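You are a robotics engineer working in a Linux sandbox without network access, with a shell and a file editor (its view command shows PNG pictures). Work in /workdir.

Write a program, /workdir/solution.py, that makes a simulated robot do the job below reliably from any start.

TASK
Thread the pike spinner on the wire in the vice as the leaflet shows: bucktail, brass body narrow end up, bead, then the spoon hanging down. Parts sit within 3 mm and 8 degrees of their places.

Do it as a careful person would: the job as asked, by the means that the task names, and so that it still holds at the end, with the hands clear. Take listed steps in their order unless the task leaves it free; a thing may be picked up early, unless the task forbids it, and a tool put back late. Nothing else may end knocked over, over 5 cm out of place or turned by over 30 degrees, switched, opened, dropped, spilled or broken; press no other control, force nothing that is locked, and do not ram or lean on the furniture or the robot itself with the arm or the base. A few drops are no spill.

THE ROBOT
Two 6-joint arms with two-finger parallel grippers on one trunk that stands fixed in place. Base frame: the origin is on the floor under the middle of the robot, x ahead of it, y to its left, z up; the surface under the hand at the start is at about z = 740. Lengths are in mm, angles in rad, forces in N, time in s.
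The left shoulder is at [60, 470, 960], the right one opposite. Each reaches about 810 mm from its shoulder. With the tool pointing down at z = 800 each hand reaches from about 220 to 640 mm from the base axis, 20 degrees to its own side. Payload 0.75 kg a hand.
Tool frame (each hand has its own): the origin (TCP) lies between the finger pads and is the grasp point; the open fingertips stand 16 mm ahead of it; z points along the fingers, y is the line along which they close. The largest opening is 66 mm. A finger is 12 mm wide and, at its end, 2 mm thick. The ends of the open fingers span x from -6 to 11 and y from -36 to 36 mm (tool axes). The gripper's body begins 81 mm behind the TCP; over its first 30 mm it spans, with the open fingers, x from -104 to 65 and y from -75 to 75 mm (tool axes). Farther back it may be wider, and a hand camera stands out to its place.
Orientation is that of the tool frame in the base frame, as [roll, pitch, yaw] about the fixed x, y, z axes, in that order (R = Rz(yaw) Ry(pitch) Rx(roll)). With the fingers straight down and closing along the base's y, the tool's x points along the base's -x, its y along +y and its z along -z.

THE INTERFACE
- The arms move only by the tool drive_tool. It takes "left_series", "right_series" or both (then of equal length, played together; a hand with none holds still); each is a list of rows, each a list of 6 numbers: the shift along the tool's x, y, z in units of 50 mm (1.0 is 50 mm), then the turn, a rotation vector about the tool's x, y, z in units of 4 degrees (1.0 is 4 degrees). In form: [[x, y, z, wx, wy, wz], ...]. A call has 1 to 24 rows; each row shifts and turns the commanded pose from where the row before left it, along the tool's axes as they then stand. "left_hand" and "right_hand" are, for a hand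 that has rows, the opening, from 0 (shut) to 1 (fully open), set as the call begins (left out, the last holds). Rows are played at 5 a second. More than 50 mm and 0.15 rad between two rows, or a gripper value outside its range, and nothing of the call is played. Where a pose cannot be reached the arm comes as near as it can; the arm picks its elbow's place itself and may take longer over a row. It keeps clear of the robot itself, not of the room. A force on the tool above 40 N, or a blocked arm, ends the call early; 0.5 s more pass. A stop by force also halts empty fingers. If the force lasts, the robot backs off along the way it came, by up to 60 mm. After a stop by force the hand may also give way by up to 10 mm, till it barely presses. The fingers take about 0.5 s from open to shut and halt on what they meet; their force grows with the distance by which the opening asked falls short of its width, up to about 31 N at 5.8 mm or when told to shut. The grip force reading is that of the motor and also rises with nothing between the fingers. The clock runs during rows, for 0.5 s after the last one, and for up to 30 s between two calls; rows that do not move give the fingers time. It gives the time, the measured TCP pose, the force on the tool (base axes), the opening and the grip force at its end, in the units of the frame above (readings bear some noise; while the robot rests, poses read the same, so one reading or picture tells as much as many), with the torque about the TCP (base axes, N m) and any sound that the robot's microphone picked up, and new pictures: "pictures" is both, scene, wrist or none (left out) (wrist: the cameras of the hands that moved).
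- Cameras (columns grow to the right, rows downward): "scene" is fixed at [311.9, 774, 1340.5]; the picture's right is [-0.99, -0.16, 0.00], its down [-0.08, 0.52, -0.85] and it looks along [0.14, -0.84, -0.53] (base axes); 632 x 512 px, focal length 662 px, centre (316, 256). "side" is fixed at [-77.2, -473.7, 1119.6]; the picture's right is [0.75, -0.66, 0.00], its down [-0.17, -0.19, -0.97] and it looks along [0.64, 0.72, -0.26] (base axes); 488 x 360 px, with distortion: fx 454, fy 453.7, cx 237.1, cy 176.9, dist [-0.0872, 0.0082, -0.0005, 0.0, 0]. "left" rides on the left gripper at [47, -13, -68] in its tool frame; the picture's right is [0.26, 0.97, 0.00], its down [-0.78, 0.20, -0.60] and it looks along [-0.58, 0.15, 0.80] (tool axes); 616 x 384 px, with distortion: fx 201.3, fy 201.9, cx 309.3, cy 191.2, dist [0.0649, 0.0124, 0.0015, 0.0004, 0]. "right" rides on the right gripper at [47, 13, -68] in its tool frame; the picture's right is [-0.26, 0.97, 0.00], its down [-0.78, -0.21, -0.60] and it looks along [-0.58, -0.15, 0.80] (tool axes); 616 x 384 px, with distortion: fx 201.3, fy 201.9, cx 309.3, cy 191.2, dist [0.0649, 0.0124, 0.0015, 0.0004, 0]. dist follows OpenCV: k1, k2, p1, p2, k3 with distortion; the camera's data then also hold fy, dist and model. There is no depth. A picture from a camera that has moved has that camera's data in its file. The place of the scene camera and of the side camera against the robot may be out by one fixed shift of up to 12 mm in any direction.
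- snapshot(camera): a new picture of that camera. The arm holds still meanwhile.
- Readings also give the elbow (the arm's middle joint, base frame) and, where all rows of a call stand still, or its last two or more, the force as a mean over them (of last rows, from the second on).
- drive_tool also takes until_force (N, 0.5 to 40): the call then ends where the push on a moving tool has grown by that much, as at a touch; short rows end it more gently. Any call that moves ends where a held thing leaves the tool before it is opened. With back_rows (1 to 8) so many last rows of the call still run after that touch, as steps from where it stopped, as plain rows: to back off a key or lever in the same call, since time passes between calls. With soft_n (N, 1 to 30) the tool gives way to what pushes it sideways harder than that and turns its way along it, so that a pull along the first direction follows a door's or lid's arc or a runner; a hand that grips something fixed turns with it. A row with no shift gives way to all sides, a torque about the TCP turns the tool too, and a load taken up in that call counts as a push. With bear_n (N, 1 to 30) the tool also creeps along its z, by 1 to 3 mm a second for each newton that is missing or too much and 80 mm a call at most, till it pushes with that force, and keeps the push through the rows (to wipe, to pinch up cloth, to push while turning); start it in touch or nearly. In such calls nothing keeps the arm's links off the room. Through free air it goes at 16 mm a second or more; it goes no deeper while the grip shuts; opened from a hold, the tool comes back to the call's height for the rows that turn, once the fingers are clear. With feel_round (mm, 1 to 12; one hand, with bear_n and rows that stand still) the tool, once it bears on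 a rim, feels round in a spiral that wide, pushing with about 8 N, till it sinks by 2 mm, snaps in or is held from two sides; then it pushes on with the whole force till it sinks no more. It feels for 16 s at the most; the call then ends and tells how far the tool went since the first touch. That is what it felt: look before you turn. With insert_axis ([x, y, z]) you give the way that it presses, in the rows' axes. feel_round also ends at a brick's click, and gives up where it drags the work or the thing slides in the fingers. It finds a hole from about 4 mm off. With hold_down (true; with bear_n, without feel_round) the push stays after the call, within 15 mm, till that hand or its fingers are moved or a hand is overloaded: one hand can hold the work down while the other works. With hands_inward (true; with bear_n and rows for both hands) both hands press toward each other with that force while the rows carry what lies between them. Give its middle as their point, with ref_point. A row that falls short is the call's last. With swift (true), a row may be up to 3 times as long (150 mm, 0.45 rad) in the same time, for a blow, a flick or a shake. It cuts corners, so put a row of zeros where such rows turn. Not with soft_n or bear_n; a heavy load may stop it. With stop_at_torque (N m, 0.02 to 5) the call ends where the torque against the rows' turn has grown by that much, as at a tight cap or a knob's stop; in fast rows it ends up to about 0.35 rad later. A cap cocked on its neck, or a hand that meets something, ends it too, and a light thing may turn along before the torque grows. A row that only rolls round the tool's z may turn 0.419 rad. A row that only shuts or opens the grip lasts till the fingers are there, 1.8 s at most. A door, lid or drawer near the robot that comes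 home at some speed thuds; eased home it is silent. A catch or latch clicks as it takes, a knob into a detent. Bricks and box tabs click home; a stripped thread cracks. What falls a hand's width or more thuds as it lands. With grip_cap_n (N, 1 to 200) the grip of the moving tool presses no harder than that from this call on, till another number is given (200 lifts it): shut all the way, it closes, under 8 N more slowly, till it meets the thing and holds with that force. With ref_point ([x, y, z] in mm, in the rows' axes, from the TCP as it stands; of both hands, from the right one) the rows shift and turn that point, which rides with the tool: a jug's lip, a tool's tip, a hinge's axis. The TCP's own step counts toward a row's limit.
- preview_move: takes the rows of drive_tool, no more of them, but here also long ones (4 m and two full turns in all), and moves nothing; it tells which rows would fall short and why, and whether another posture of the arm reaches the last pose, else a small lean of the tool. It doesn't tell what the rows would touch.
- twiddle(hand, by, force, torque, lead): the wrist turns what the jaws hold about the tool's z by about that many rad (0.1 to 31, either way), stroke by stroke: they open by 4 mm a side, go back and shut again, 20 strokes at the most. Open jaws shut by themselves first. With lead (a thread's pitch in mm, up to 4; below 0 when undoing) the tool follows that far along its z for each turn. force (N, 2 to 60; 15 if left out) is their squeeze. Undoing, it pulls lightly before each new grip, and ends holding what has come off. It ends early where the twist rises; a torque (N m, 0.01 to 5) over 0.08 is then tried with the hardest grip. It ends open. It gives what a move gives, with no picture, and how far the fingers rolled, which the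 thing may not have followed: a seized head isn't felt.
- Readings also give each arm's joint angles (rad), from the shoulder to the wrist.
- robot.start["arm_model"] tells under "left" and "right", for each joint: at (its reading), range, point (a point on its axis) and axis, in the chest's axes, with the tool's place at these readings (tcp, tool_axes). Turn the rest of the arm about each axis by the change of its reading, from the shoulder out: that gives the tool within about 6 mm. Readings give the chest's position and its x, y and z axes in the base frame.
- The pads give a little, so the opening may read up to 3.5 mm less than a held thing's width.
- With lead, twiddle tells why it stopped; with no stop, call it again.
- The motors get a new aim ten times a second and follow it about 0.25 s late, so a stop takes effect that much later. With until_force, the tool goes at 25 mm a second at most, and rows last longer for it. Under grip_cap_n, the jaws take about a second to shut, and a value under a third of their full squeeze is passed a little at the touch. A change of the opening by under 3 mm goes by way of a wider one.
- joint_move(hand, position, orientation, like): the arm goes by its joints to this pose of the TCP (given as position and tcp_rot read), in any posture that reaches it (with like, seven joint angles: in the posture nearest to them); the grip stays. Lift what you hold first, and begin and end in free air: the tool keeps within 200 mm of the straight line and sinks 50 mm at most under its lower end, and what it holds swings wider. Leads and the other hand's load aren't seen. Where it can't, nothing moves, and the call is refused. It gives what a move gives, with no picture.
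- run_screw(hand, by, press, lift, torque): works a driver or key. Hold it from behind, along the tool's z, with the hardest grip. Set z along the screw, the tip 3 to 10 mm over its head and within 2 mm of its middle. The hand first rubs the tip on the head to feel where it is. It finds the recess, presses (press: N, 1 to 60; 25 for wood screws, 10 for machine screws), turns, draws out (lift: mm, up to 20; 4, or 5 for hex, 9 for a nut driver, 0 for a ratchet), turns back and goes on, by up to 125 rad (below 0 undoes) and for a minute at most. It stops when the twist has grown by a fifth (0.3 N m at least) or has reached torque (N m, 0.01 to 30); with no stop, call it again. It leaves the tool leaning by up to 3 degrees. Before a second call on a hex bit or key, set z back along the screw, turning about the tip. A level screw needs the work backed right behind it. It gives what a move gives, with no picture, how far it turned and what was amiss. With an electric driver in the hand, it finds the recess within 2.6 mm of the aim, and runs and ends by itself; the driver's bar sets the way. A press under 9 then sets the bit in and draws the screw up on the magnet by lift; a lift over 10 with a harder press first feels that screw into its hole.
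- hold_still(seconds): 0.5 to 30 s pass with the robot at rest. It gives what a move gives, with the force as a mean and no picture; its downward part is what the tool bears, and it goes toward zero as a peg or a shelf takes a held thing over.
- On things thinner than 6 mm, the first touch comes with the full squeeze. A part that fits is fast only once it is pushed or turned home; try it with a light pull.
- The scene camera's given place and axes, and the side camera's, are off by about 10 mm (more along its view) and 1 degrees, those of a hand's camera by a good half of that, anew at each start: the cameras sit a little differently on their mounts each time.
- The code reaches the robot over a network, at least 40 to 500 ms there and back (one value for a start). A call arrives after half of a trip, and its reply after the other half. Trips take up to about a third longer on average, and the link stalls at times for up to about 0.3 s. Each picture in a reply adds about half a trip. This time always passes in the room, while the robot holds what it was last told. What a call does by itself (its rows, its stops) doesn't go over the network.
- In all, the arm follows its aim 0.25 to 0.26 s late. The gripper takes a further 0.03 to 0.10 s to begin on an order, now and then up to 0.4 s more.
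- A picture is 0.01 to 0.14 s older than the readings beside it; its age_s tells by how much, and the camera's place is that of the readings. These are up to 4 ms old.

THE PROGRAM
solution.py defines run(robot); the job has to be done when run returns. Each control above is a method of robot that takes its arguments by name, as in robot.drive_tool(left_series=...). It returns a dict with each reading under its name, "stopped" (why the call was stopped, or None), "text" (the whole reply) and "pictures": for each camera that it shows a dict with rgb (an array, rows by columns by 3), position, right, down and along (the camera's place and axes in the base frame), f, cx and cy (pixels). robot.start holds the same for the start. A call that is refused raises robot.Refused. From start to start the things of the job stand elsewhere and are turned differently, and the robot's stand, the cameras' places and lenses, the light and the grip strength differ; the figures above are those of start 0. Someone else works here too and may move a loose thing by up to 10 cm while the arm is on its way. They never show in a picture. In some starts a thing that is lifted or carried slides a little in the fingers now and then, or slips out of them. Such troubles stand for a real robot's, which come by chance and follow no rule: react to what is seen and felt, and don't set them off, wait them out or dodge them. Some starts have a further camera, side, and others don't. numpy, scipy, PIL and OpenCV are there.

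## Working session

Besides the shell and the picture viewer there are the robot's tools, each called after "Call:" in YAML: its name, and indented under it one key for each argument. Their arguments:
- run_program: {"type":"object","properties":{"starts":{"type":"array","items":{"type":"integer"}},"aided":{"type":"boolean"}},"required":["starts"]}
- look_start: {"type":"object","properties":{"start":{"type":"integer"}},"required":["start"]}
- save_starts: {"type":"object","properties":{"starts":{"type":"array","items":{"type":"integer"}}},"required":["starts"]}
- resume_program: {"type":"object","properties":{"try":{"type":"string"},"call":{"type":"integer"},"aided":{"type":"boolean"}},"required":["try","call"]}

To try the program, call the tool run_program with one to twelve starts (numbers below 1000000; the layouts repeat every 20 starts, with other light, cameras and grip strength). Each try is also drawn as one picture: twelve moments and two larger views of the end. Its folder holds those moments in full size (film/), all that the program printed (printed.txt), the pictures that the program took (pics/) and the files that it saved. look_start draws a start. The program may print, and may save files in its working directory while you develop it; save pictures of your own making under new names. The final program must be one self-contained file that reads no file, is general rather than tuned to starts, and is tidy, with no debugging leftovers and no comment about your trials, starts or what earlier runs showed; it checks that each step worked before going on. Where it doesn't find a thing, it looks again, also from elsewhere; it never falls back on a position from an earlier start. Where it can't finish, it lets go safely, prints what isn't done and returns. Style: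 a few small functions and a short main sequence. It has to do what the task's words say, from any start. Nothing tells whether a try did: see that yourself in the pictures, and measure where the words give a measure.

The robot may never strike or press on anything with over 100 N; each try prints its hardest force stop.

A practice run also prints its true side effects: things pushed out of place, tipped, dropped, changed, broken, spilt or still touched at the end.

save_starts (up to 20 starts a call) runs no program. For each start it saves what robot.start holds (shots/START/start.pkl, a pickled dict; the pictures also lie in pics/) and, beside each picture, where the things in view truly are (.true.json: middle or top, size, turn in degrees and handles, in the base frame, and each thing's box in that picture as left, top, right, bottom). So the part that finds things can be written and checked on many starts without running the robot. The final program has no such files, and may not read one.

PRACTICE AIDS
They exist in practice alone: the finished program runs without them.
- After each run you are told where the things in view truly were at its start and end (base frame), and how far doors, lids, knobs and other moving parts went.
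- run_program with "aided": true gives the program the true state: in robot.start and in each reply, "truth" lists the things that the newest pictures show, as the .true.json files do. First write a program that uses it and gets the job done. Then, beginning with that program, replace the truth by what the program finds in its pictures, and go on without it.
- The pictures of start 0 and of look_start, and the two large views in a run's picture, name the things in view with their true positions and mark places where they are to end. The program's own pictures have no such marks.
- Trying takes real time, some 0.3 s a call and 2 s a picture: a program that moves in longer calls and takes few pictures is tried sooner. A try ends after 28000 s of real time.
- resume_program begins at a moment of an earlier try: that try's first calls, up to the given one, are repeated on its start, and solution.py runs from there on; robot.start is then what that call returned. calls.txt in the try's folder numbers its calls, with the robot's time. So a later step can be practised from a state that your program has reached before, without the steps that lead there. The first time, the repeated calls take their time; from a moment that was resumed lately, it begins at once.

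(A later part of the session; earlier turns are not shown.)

View /workdir/runs/053_start261/film.png

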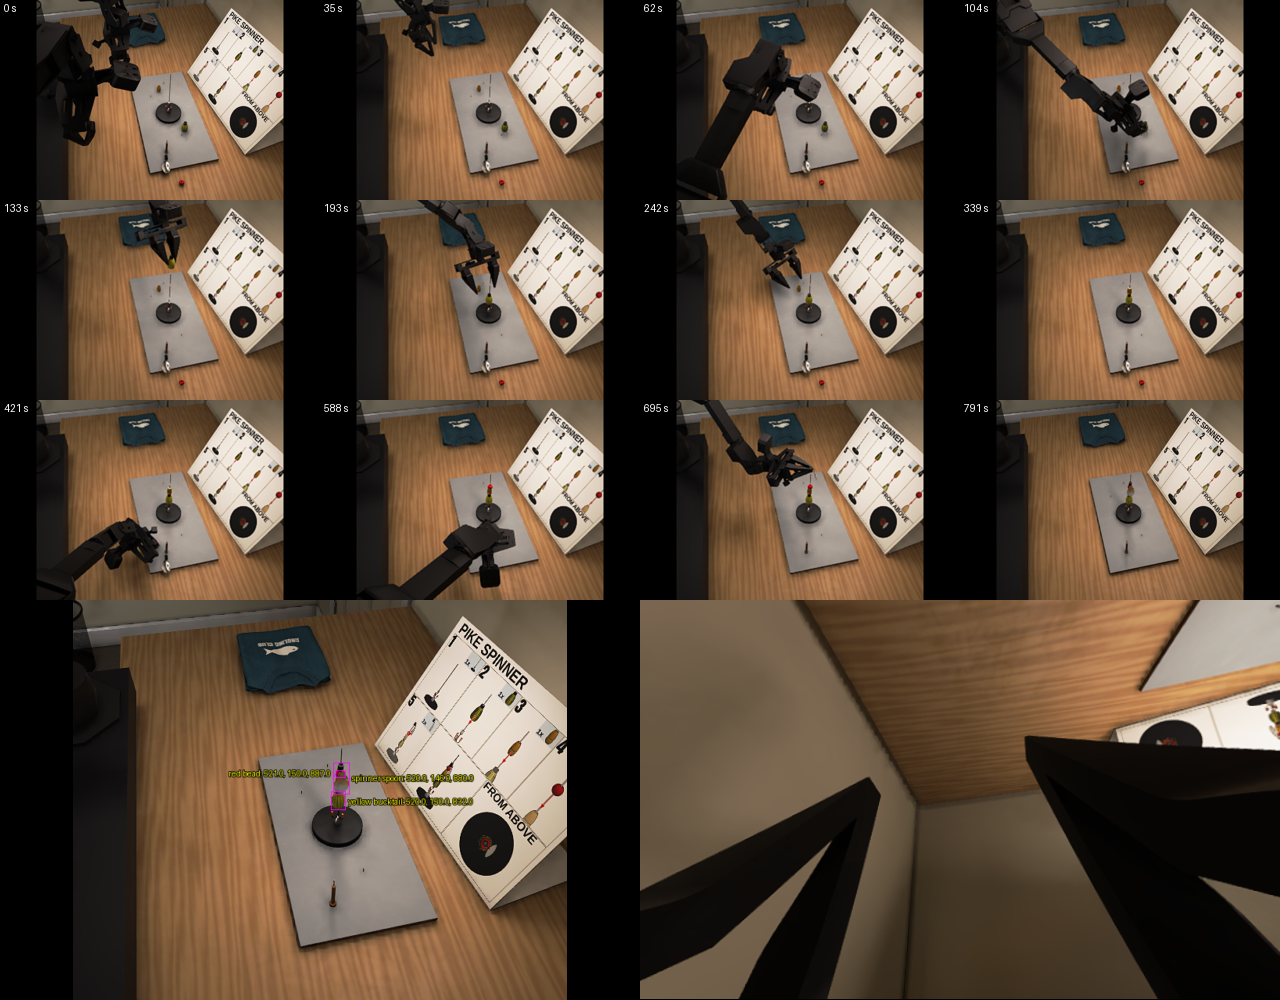

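```bash
cd /workdir && sed -n 620,1180p solution.py
```

```text
    for view in views:
        view.pose, view.fingers = inverse(placed(x, view)), finger_frames(inverse(arm.mount), OPEN)
    arm.base, arm.offsets, arm.flange = model.base, model.offsets, model.flange
    return True


def overview(room, arm, ahead=0, outward=0):
    """Pictures of the board and the table round it, or of a place so far off, from varied postures."""
    views = []
    for x, y, distance, turn, tilt in ((-60, 190, 290, 25, 15), (40, 150, 330, -25, 25), (40, 40, 330, 20, 45),
                                       (-90, 60, 300, -30, 5), (-60, 120, 300, -10, 55)):
        target = np.array([x + ahead, -arm.sign * (y + outward), BOARD])
        q = viewpoint(room, arm, target, distance, heading_of(arm, target) + arm.sign * turn, tilt, 60)
        if q is not None:
            travel(room, arm, q, 55)
            views.append(arm.look())
    park(room, arm)
    return views


def leaflet_edges(inset):
    """Points along the leaflet's foot and lower sides, so far inside them."""
    up, half = np.array([np.sin(LEAFLET_LEAN), 0, np.cos(LEAFLET_LEAN)]), np.array([0, LEAFLET_HALF - inset, 0])
    foot = inset * up if inset > 0 else np.array([inset, 0, 0])
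    return np.vstack([np.linspace(foot - 0.9 * half, foot + 0.9 * half, 24)]
                     + [np.linspace(15 * up + side * half, 100 * up + side * half, 8) for side in (-1, 1)])


def find_leaflet(views):
    """The pose of the middle of the leaflet's front foot."""
    best = np.array([160.0, 0, 0])
    for inset, step, counts in ((8, (6, 10, 2), (10, 6, 8)), (4, (1.5, 3, 0.5), (5, 4, 5))):
        options = best + step * np.array(list(product(*(range(-n, n + 1) for n in counts))))
        poses = np.array([frame([x, y, TABLE], rot_z(np.radians(yaw))) for x, y, yaw in options])
        inner, outer = (leaflet_edges(depth) @ poses[:, :3, :3].transpose(0, 2, 1) + poses[:, None, :3, 3]
                        for depth in (inset, -inset))
        pick = sum(contrast(view, view.warmth, inner, outer, 40) for view in views).argmax()
        best = options[pick]
    return poses[pick]


def calibrate_arm(room, arm):
    """Calibrate an arm and its camera, from further places if need be; returns the pictures taken."""
    views = []
    for ahead, outward in ((0, 0), (-50, -70), (-20, 70)):
        views += overview(room, arm, ahead, outward)
        if len(views) > 2 and fit_mount(arm, views) and fit_arm(arm, views):
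            return views
    raise Lost(f"the {arm.side} camera does not show the board and the fingers")


def calibrate(room):
    """Calibrate both arms against the board and find the leaflet; returns the pictures taken."""
    for arm in room.arms:
        arm.grip(OPEN)
        park(room, arm)
    views = [view for arm in room.arms for view in calibrate_arm(room, arm)]
    room.leaflet = find_leaflet(views)
    return views


# ---------------------------------------------------------------- the parts' shapes

def turned(profile):
    """Points on a round piece, from pairs of height and radius."""
    angles = np.linspace(0, 2 * np.pi, 28, endpoint=False)
    return np.array([(r * np.cos(a), r * np.sin(a), z) for z, r in profile for a in angles])


def dished(stations):
    """Points on the blade, from its height, half width and the rim's and the back's distance from the bore."""
    return np.array([(back + (rim - back) * t * t, half * t, z) for z, half, rim, back in stations
                     for t in np.linspace(-1, 1, 7)])


PROFILES = {
    "bucktail": [[(-20, 9.4), (-14, 10.7), (-7.3, 11), (-0.5, 10.5), (6.4, 8.8), (12.2, 5.6)],
                 [(12.2, 5.6), (20, 5.6)]],
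    "body": [[(-14, 4.4), (-11.5, 6.4), (-8, 7.3), (-2, 7.4), (4, 6.9), (10, 5.4), (14, 3.7)]],
    "bead": [[(7.7 * np.sin(a), 7.7 * np.cos(a)) for a in np.radians(np.linspace(-64, 64, 9))]],
    "spoon": [[(-7, 4.6), (7, 4.6)]],
}
BLADE = [(1, 1.1, 8.6, 9.4), (-5.4, 5.5, 9.8, 12.3), (-13.9, 9.6, 11.3, 15.1), (-23.5, 12.6, 13.2, 18.2),
         (-32, 12.8, 14.9, 18.9), (-39.4, 10.3, 16.5, 18.8), (-44.8, 6.1, 17.7, 19.1), (-48, 0.6, 18.2, 18.4)]
PIECES = {name: [turned(each) for each in profiles] + [dished(BLADE)] * (name == "spoon")
          for name, profiles in PROFILES.items()}
FACES = {name: [ConvexHull(piece).equations for piece in pieces] for name, pieces in PIECES.items()}
# How each part can rest: the tilt of its bore, its roll about the bore, the height of its origin.
RESTS = {
    "bucktail": [(0, 0, 20), (97, 0, 10.5), (180, 0, 20)],
    "body": [(0, 0, 14), (93, 0, 7.3), (180, 0, 14)],
    "bead": [(0, 0, 7.2)],
    "spoon": [(107, 13, 9.2), (107, -13, 9.2), (62, 166, 7.4), (62, -166, 7.4), (54, 140, 7.4), (54, -140, 7.4)],
}
SPOON_ON_A_STEP = [(128, 0, 8), (90, 0, 9.5), (78, 180, 5.7), (48, 180, 8)]


def hidden(eye, points, faces, margin):
    """Which points a convex solid, grown by the margin, hides from the eye."""
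    start, rate = faces[:, :3] @ eye + faces[:, 3] - margin, (points - eye) @ faces[:, :3].T
    crossing = -start / np.where(np.abs(rate) < 1e-9, 1e-9, rate)
    enter, leave = np.where(rate < 0, crossing, 0).max(1), np.where(rate >= 0, crossing, 1).min(1)
    return enter < np.minimum(leave, 1)


FINGER = np.array([(x, y, FINGERTIP - back) for back in (0, 60) for x in finger_extent(back)[:2]
                   for y in (0.096 * back, finger_extent(back)[2] - 0.9)])
FINGER_FACES = ConvexHull(FINGER).equations


def finger_frames(tool, width):
    """The two fingers' frames, one of them mirrored."""
    return [tool @ frame([0, side * width / 2, 0], np.diag([1, side, 1])) for side in (-1, 1)]


def behind_fingers(view, points, margin=0.8):
    """Which of the points, given in the camera's frame, some finger hides."""
    covered = np.zeros(len(points), bool)
    for finger in view.fingers:
        covered |= hidden(inverse(finger)[:3, 3], moved(inverse(finger), points), FINGER_FACES, margin)
    return covered


def rim(view, pose, piece, count):
    """Points evenly spread round a convex piece's silhouette, and the outward normals in the picture."""
    pixels = view.project(moved(pose, piece))
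    loop = cv2.convexHull(pixels.astype(np.float32), returnPoints=False)[:, 0]
    loop = np.r_[loop, loop[:1]]
    sides = np.diff(pixels[loop], axis=0)
    length = np.r_[0, np.cumsum(np.linalg.norm(sides, axis=1))]
    at = np.interp((np.arange(count) + 0.5) / count * length[-1], length, np.arange(len(loop)))
    k = np.minimum(at.astype(int), len(sides) - 1)
    return piece[loop[k]] + (at - k)[:, None] * (piece[loop[k + 1]] - piece[loop[k]]), unit(sides[k, ::-1] * [1, -1])


def silhouette(name, count=40, others=()):
    """The outline of a part, as far as neither the fingers nor the other parts hide it."""
    def outline(view, pose):
        eye, kept = inverse(pose)[:3, 3], []
        for k, piece in enumerate(PIECES[name]):
            points, normals = rim(view, pose, piece, count)
            free = ~behind_fingers(view, moved(pose, points))
            for faces in FACES[name][:k] + FACES[name][k + 1:]:
                free &= ~hidden(eye, points, faces, 0.4)
            for other in others:
                free &= ~other.hides(view.pose[:3, 3], moved(view.pose @ pose, points), 0.8)
            kept.append(np.c_[points, normals][free])
        return np.hsplit(np.vstack(kept), [3])
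    return outline


class Part:
    """A part and where it is."""

    def __init__(self, name, pose):
        self.name, self.pose = name, pose

    def balls(self):
        """Balls (x, y, z, radius) that enclose it."""
        balls = [(0, 0, z, r + 1) for profile in PROFILES[self.name] for z, r in profile]
        if self.name == "spoon":
            balls += [((edge + back) / 2, y * half, z, 4.5) for z, half, edge, back in BLADE for y in (-0.7, 0, 0.7)]
        balls = np.array(balls)
        return np.c_[moved(self.pose, balls[:, :3]), balls[:, 3]]

    def hides(self, eye, points, margin):
        """Which points it hides from the eye, when grown by the margin."""
        eye, points = moved(inverse(self.pose), eye), moved(inverse(self.pose), points)
        return np.any([hidden(eye, points, faces, margin) for faces in FACES[self.name]], axis=0)


def stands(pose):
    return abs(pose[2, 2]) > 0.995


def differ(pose, other):
    return pose[:3, 2] @ other[:3, 2] < 0.9 or pose[:3, 0] @ other[:3, 0] < 0.8


def outline_scores(outline, views, pose, shifts):
    """How well the outline matches the views, for each shift of the pose."""
    total = 0
    for view in views:
        points, normals = outline(view, inverse(view.pose) @ pose)
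        centre = pose[:3, 3]
        pixels = view.pixels(moved(pose, points)) + (view.pixels(centre + shifts) - view.pixels(centre))[:, None]
        if len(points):
            outside, inside = (sample(view.tone, pixels + offset * normals) for offset in (1.3, -1.3))
            step = np.linalg.norm(outside - inside, axis=2)
            total = total + np.nan_to_num(step / (step + 15)).sum(1) / (len(points) + 5)
    return total + np.zeros(len(shifts))


def refine(outline, views, pose, spread, play, reaches=(4, 3, 2, 2)):
    """The pose near the given one that fits the outline to the views, and how well it does.

    Each camera may stand beside its reckoned place by about play.
    """
    def placed(x, view):
        k = 6 + 2 * views.index(view)
        return frame([x[k], x[k + 1], 0]) @ inverse(view.pose) @ nudged(pose, x[:3], x[3:6])

    x, share = fit_edges(views, "rgb", outline, placed, np.r_[spread, [play] * 2 * len(views)], reaches, 3)
    return nudged(pose, x[:3], x[3:6]), share


def match(name, views, place, reach=9):
    """The part's pose near the place, whichever way it rests, and how well that fits the views."""
    steps = np.arange(-reach, reach + 0.1, 1.5)
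    shifts = plan_grid(steps, steps, 0).reshape(-1, 3)
    options, outline = [], silhouette(name, 24)
    rests = RESTS[name] + SPOON_ON_A_STEP * bool(name == "spoon" and np.ptp(ground(place + 4 * shifts)))
    for (tilt, roll, height), floor in product(rests, set(ground(place + 2 * shifts))):
        for heading in np.radians(range(0, 360, 12) if tilt % 180 else [0]):
            axes = rot_z(heading) @ rot_y(np.radians(tilt)) @ rot_z(np.radians(roll))
            pose = frame([*place[:2], floor + height], axes)
            scores = outline_scores(outline, views, pose, shifts)
            options.append((scores.max(), nudged(pose, shifts[scores.argmax()])))
    tried = []
    for _, pose in sorted(options, key=lambda option: -option[0]):
        if len(tried) < 4 and all(differ(pose, other) for other in tried):
            tried.append(pose)
    fits = [refine(silhouette(name), views, pose, [3, 3, 0.7] + [0.1 if stands(pose) else 10] * 3, 1) for pose in tried]
    return max(fits, key=lambda fit: fit[1] + outline_scores(outline, views, fit[0], np.zeros((1, 3)))[0] / len(views)
               - 0.15 * (fit[0][2, 2] < -0.9))


# ---------------------------------------------------------------- finding the parts

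def ramp(values, low, high):
    return np.clip((values - low) / (high - low), 0, 1)


def likeness(view, name):
    """For each pixel, how much it looks like the part (for the spoon, like its black sleeve), from 0 to 1."""
    spots = plan_grid(np.arange(-100, 101, 5), np.arange(-200, 201, 5), BOARD)
    board = sample(view.rgb, view.pixels(spots)).reshape(-1, 3)
    board = board[board.max(1) > 45]
    white = np.median(board, axis=0) if len(board) > 150 else np.full(3, np.median(view.light))
    red, green, blue = np.moveaxis(np.log((view.rgb + 8) / (white + 8)), -1, 0)
    reddish, yellowish = red - green, green - blue
    if name == "bucktail":
        return ramp(reddish, 0.24, 0.16) * ramp(yellowish, 0.45, 0.7)
    if name == "body":
        return ramp(reddish, 0.16, 0.24) * ramp(yellowish - reddish, 0.25, 0.5) * ramp(yellowish, 0.55, 0.8)
    if name == "bead":
        return ramp(reddish - yellowish, 0.5, 0.9)
    return ramp(red, -0.7, -1.3) * ramp(reddish, 0.4, 0.25) * ramp(yellowish, 0.5, 0.3)


def evidence(name, views, points):
    """How much the views agree that the part is at each of the points, and how many of them show the point."""
    total, count = 0, 0
    for view in views:
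        like = likeness(view, name).astype(np.float32)
        if name == "spoon":
            like -= cv2.morphologyEx(like, cv2.MORPH_OPEN, np.ones((27, 27)))
        for finger in view.fingers:
            corners = cv2.convexHull(view.project(moved(finger, FINGER)).astype(np.int32))
            like[cv2.fillConvexPoly(np.zeros(like.shape, np.uint8), corners, 1) > 0] = np.nan
        seen = sample(like, view.pixels(points))
        seen[np.linalg.norm(points - view.pose[:3, 3], axis=-1) > 2.2 * (view.pose[2, 3] - TABLE) + 20] = np.nan
        total, count = total + np.nan_to_num(seen), count + np.isfinite(seen)
    return total / np.maximum(count + 0.5, 1), count


def spoon_decoys(room):
    """Places and radii of things as dark as the spoon's sleeve: the vice's foot and the bucktail's head."""
    balls = room.loose["bucktail"].balls() if "bucktail" in room.loose else []
    return [((0, 0), FOOT_RADIUS + 5)] + [(ball[:2], 9) for ball in balls]


def sightings(room, name, views):
    """Places where the part may be, the likeliest first; the spoon may also lie unseen on the vice's foot."""
    far = 410 if name == "spoon" else 500
    points = plan_grid(np.arange(-320, 300, 2), np.arange(-far, far, 2), 0)
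    points[..., 2] = ground(points, 4) + 7.5
    score = cv2.blur(evidence(name, views, points)[0].astype(np.float32), (3, 3))
    if name == "spoon":
        score -= 1.5 * cv2.blur(score, (13, 13)) - 0.25 * score
    score[room.behind_leaflet(points) > -3] = 0
    for place, radius in [(POST, 11), ((0, 0), 14)] + spoon_decoys(room) * (name == "spoon"):
        score[np.linalg.norm(points[..., :2] - place, axis=2) < radius] = 0
    places = []
    while len(places) < 4 and score.max() > 0.25:
        peak = points.reshape(-1, 3)[score.argmax()]
        near = np.linalg.norm(points - peak, axis=2) < 22
        places.append(np.average(points[near], axis=0, weights=np.maximum(score[near] - 0.6 * score.max(), 0)))
        score[near] = 0
    if name == "spoon":
        places += [rot_z(angle) @ [33, 0, FOOT + 7.5] for angle in np.radians(range(0, 360, 36))]
    return places


def locate(room, name, views):
    """The part's likeliest pose in the views and how well it fits them; None where nothing looks like it."""
    best = (None, 0)
    for place in sightings(room, name, views):
        showing = [view for view in views if evidence(name, [view], place[None, None])[1].all()]
        if len(showing) > 1 and best[1] < 0.62:
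            showing.sort(key=lambda view: np.linalg.norm(view.pose[:3, 3] - place))
            pose, fit = match(name, showing[:4], place)
            best = max(best, (pose, fit * min(1, 0.4 + 0.2 * len(showing))), key=lambda found: found[1])
    return best


# ---------------------------------------------------------------- choosing a grasp

ORDER = ["bucktail", "body", "bead", "spoon"]
HALF_LENGTH = {"bucktail": 20, "body": 14, "bead": 7, "spoon": 7}
SEAT = {"bucktail": 832, "body": 866, "bead": 887, "spoon": 901}
ARRIVAL = {"bucktail": 25, "body": 25, "bead": 25, "spoon": 58}
BACK, SHOVE = frame([0, 0, -32]), 28
# Places on the board where a part can be set down, the handiest first.
SPOTS = sorted(product((-72, -30, 15), (-165, -120, -75, 75, 120, 165)),
               key=lambda spot: spot[0] + abs(abs(spot[1]) - 115))
# Where a part can be pinched: the point on it, its width there, whether across or along the bore, and a cost.
PINCHES = {
    "bucktail": [((0, 0, -7), 22, 0, 0), ((0, 0, 0), 21, 0, 1)],
    "body": [((0, 0, -4), 14.8, 0, 0)],
    "bead": [((0, 0, 0), 15.4, 0, 0)],
    "spoon": [((0, 0, 1.5), 9.2, 0, 0)],
}
CARRYING_PINCHES = {
    "bucktail": [((0, 0, 0), 40, 90, 1)],
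    "body": [((0, 0, 0), 28, 90, 1), ((0, 0, 6), 14, 0, 1.5)],
    "bead": [((0, 0, 0), 14, 90, 0.5)],
}


class Grasp:
    """A way to take a part: hold is the part's pose in the tool's frame, opening the fingers' gap on the way in."""

    def __init__(self, part, arm, hold, point, width, opening, cost):
        self.name, self.rest, self.arm = part.name, part.pose, arm
        self.hold, self.point, self.width, self.opening, self.cost = hold, point, width, opening, cost
        self.heading = self.arrival = None

    def tool_for(self, pose):
        return pose @ inverse(self.hold)

    def straddles(self):
        """Whether the point to be pinched lies between the pads."""
        x, y, z = moved(self.hold, self.point)
        return abs(x - PAD_MIDDLE) < 4.5 and abs(y) < 4.5 and z < FINGERTIP - 1.2

    def holds(self):
        """Whether the fingers stand as far apart as the part would keep them."""
        return abs(self.arm.width - self.width + 1.5) < 3.5


def pinches_blade(hold):
    """Whether fingers shut on the spoon's sleeve would come down on its blade."""
    blade = PIECES["spoon"][1]
    x, y, z = moved(hold, np.r_[blade, (blade[7:] + blade[:-7]) / 2]).T
    low, high, _ = finger_extent(FINGERTIP - z)
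    under_pad = (z < FINGERTIP + 1) & (x > low - 0.5) & (x < high + 0.5)
    return (under_pad & (np.abs(y) > 4.6 + 0.096 * (FINGERTIP - z))).any()


def walk(arm, poses, last=None):
    """Joint angles for poses that are passed one after the other, as far as that goes without a turn of the wrist."""
    for pose in poses:
        q = arm.solve(pose, last)
        if q is None or (last is not None and np.abs(q - last).max() > 0.6):
            return
        yield (last := q)


def follow(arm, poses):
    """Joint angles for all the poses, or None."""
    path = np.array(list(walk(arm, poses)))
    return path if len(path) == len(poses) else None


def strain(path):
    """How near a path comes to a straight wrist, a straight elbow or the end of a joint's range."""
    to_spare = np.minimum(path - LOWEST, HIGHEST - path)[:, [1, 3, 4, 5]].min()
    return (3 * max(0, 0.55 - np.abs(path[:, 4]).min()) + np.interp(path[:, 2].min(), (0.2, 0.5, 0.65), (2.7, 0.3, 0))
            + np.interp(to_spare, (-0.3, 0.06, 0.25), (6.5, 0.4, 0)))


def way_in(tool):
    """Tool poses for a grasp: at the part, lifted off it, and drawn back from it."""
    return [tool, nudged(tool, 14 * UP), tool @ BACK]


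def deepest_grasp(arm, part, point, axes, width, gauges):
    """The grasp with these tool axes (in the part's frame) that reaches farthest past the point, or None.

    Where there is no room otherwise, the pads take the point off their middle.
    """
    rising = part.pose[2, :3] @ axes
    for aside, depth, gap in product((0, 2.5, -2.5), (8, 6, 5, 4, 3, 2.2), gauges):
        off_middle = aside or -0.45 * (8 - depth) * rising[0]
        hold = inverse(frame(point - axes @ [PAD_MIDDLE + off_middle, 0, FINGERTIP - depth], axes))
        path = follow(arm, way_in(part.pose @ inverse(hold)))
        leeway = -np.inf if path is None else gauges[gap](path[2])
        if leeway < -5:
            return None
        if leeway > 6 and gauges[gap](path[0]) > 0.4 and not (part.name == "spoon" and pinches_blade(hold)):
            cost = 0.3 * max(0, 6 - depth) + 0.3 * abs(aside) + 0.05 * (16 - gap) + 0.05 * max(0, 20 - leeway)
            return Grasp(part, arm, hold, point, width, width + gap, cost + strain(path) + 2 * abs(rising[1]))
    return None


def grasps(room, part, pinches, tilts):
    """All feasible grasps of the part as it lies, the best first."""
    found = []
    for arm, (point, width, roll, extra) in product(room.arms, pinches):
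        gauges = {gap: room.gauge(arm, width + gap, but=[part.name], alone=True, stroke=gap) for gap in (16, 9)}
        for tilt, spin in product(tilts, bearing(part.pose[2]) + np.arange(0, 360, 9)):
            axes = pointing(spin, tilt, roll)
            rising = part.pose[2, :3] @ axes
            if rising[2] < -0.45 and abs(rising[1]) < 0.4:
                grasp = deepest_grasp(arm, part, point, axes, width, gauges)
                if grasp:
                    grasp.cost += extra + 2 * room.balked(grasp.tool_for(part.pose))
                    found.append(grasp)
    return sorted(found, key=lambda grasp: grasp.cost)


def on_wire(height, turn=0):
    """The pose of a part on the wire's line, with its origin at that height and turned by so many degrees."""
    return frame(height * UP, rot_z(np.radians(turn)))


def spin_for(hold, heading):
    """The turn of a held part on the wire at which the hand comes from that heading."""
    return heading - bearing(inverse(hold)[:3, 2])


def best_heading(room, name, arm, hold):
    """For the best way to thread a part so held: the cost, the hand's heading and the joint angles above the wire."""
    clearance = room.gauge(arm, 36, but=["stack", name], alone=True)
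    facing, options = heading_of(arm, UP), []
    for heading in facing + np.arange(-70, 71, 10):
        tools = [on_wire(z, spin_for(hold, heading)) @ inverse(hold)
                 for z in np.linspace(WIRE_TOP + HALF_LENGTH[name] + ARRIVAL[name], SEAT[name] - 3, 4)]
        path = follow(arm, tools + [tools[-1] @ BACK])
        if path is not None and clearance(path[3]) > 5 and clearance(path[0]) > 20:
            crowding = max(0, (heading - facing) * arm.sign * -1) / 50
            cost = strain(path) + np.ptp(path[:4, 3]) + abs(heading - facing) / 100 + crowding
            options.append((cost, heading, path[0]))
    return min(options, default=None)


def threading_grasp(room, part, favoured=None):
    """The best grasp that lets the same hand thread the part, or None."""
    options, headings = [], {}
    for grasp in grasps(room, part, PINCHES[part.name], range(34, 113, 6)):
        up = grasp.hold[:3, 2]
        key = (grasp.arm.side, round(up[2], 2))
        if key not in headings:
            headings[key] = best_heading(room, part.name, grasp.arm, grasp.hold)
        if headings[key]:
            cost, grasp.heading, grasp.arrival = headings[key]
            grasp.cost += cost + 2 * max(0, -up[2] - 0.65) + 2 * max(0, up[2])
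            grasp.cost -= 0.7 * (grasp.arm is favoured)
            options.append(grasp)
    return min(options, key=lambda grasp: grasp.cost, default=None)


def resting_places(room, grasp):
    """Poses on free spots in which the hand can leave the part as it lay (on its side, if it stood upside down)."""
    clearance = room.gauge(grasp.arm, grasp.width + 9, but=[grasp.name], alone=True)
    others, hinge = room.obstacles(grasp.arm, [grasp.name], True), grasp.tool_for(grasp.rest)[:3, 1]
    for spot in SPOTS:
        options = []
        for tip, turn in product((0,) if grasp.rest[2, 2] > -0.7 else (90, -90), np.radians(range(0, 360, 20))):
            axes = rot_z(turn) @ rot_about(tip * hinge) @ grasp.rest[:3, :3]
            points = np.vstack(PIECES[grasp.name]) @ axes.T
            pose = frame([*(spot - points.mean(0)[:2]), BOARD - points[:, 2].min()], axes)
            path = follow(grasp.arm, way_in(grasp.tool_for(pose)))
            free = apart(Part(grasp.name, pose).balls(), others) > 14
            if free and path is not None and clearance(path[0]) > -1 and clearance(path[2]) > 6:
                options.append((strain(path), pose))
        yield from sorted(options, key=lambda option: option[0])[:1 if stands(grasp.rest) else None]


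def relay(room, part):
    """A grasp, and a pose to carry the part to, from which it is best taken for threading; None if there is none."""
    carrying = grasps(room, part, PINCHES[part.name] + CARRYING_PINCHES.get(part.name, []), range(-180, 180, 12))
    options = []
    for grasp in carrying[:12:3] + carrying[12::len(carrying) // 12 + 1]:
        for cost, pose in islice(resting_places(room, grasp), 24):
            onward = threading_grasp(room, Part(part.name, pose))
            if onward:
                options.append((grasp.cost + cost + onward.cost, grasp, pose))
                if cost + onward.cost < 1.2:
                    break
        if options:
            return min(options, key=lambda option: option[0])[1:]
    return None


def shoves(room, part):
    """Ways to push the part towards open ground: cost, arm, the fingers' gap, direction and the tool's poses."""
    balls = part.balls()
    middle, others = balls[:, :3].mean(0), room.obstacles(None, [part.name], True)
    for heading in range(0, 360, 20):
        way, side, _ = rot_z(np.radians(heading)).T
        gaps = [apart(balls + np.r_[way * along, 0], others) for along in np.linspace(0, SHOVE, 8)]
        start, end = middle + way * (((balls[:, :3] - middle) @ way - balls[:, 3]).min() - 9), middle + SHOVE * way
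        uphill = ground([start, end]).max() > ground(middle)
        if min(gaps[1:]) < min(gaps[0] - 3, 2) or uphill or room.behind_leaflet(end) > -25:
            continue
        cost = np.linalg.norm(end[:2] - SPOTS, axis=1).min() / 50 - min(gaps[-1], 25) / 10
        for arm, turn, tilt, roll in product(room.arms, (0, 60, -60, 120, -120), (-20, 0, 20, 40), (0, 180)):
            gap = 0 if turn else 0.35 * np.ptp(balls[:, :3] @ side)
            axes = pointing(heading + turn, tilt, roll)
            first = frame([*start[:2], ground(middle) + 4 + abs(tilt) / 11] - axes @ TIPS, axes)
            tools = [nudged(first, ahead * way + up * UP)
                     for ahead, up in ((0, 35), (0, 0), (SHOVE + 4, 0), (SHOVE - 4, 35))]
            path, clearance = follow(arm, tools), room.gauge(arm, gap, but=[part.name], alone=True)
            if path is not None and min(map(clearance, [path[0], *np.linspace(path[1], path[2], 6), path[3]])) > 2.5:
                price = cost + strain(path) + abs(tilt - 20) / 60 - gap / 8
                yield price, arm, gap, way, [nudged(tool, -3 * UP) for tool in tools]


# ---------------------------------------------------------------- looking for a part

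def survey(room, views, names, least=0.5):
    """Note where the named parts are, from pictures of the whole table."""
    for name in names:
        pose, fit = locate(room, name, views)
        if fit > least:
            room.loose[name] = Part(name, pose)


def only(room, arm):
    """Clear the table for this arm and open its fingers."""
    park(room, room.other(arm))
    if arm.width < OPEN - 3:
        arm.grip(OPEN)


def look_from(room, arm, target, sides, distance=140):
    """Pictures of the target from about these headings and tilts, as far as the hand gets there."""
    views = []
    for heading, tilt in sides:
        q = viewpoint(room, arm, target, distance, heading, tilt, 15)
        if q is not None:
            travel(room, arm, q, 20)
            views.append(arm.look())
    return views


def bore_scores(view, centre, axes):
    """For each direction, how clearly the view shows the bead's bore along it; negative where it fails to."""
    centre = refine(silhouette("bead"), [view], frame(centre), [1, 1, 1, 0.1, 0.1, 0.1], 0.01)[0][:3, 3]
    eye, side = unit(view.pose[:3, 3] - centre), across(view, centre)
    angles, facing = np.linspace(0, 2 * np.pi, 12, endpoint=False), axes @ eye
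    mouths = centre + 6.3 * (np.sign(facing)[:, None] * axes)[:, None]
    rings = mouths + 2.6 * (np.outer(np.cos(angles), side) + np.outer(np.sin(angles), np.cross(eye, side)))
    red = np.log(view.rgb[..., 0] + 10)
    darkness = np.quantile(sample(red, view.pixels(rings)), 0.25, axis=1) - sample(red, view.pixels(mouths))[:, 0]
    return (np.clip(np.nan_to_num(darkness), 0, 1) - 0.2) * ramp(np.abs(facing), 0.4, 0.7)


def find_bore(room, arm, centre, views):
```

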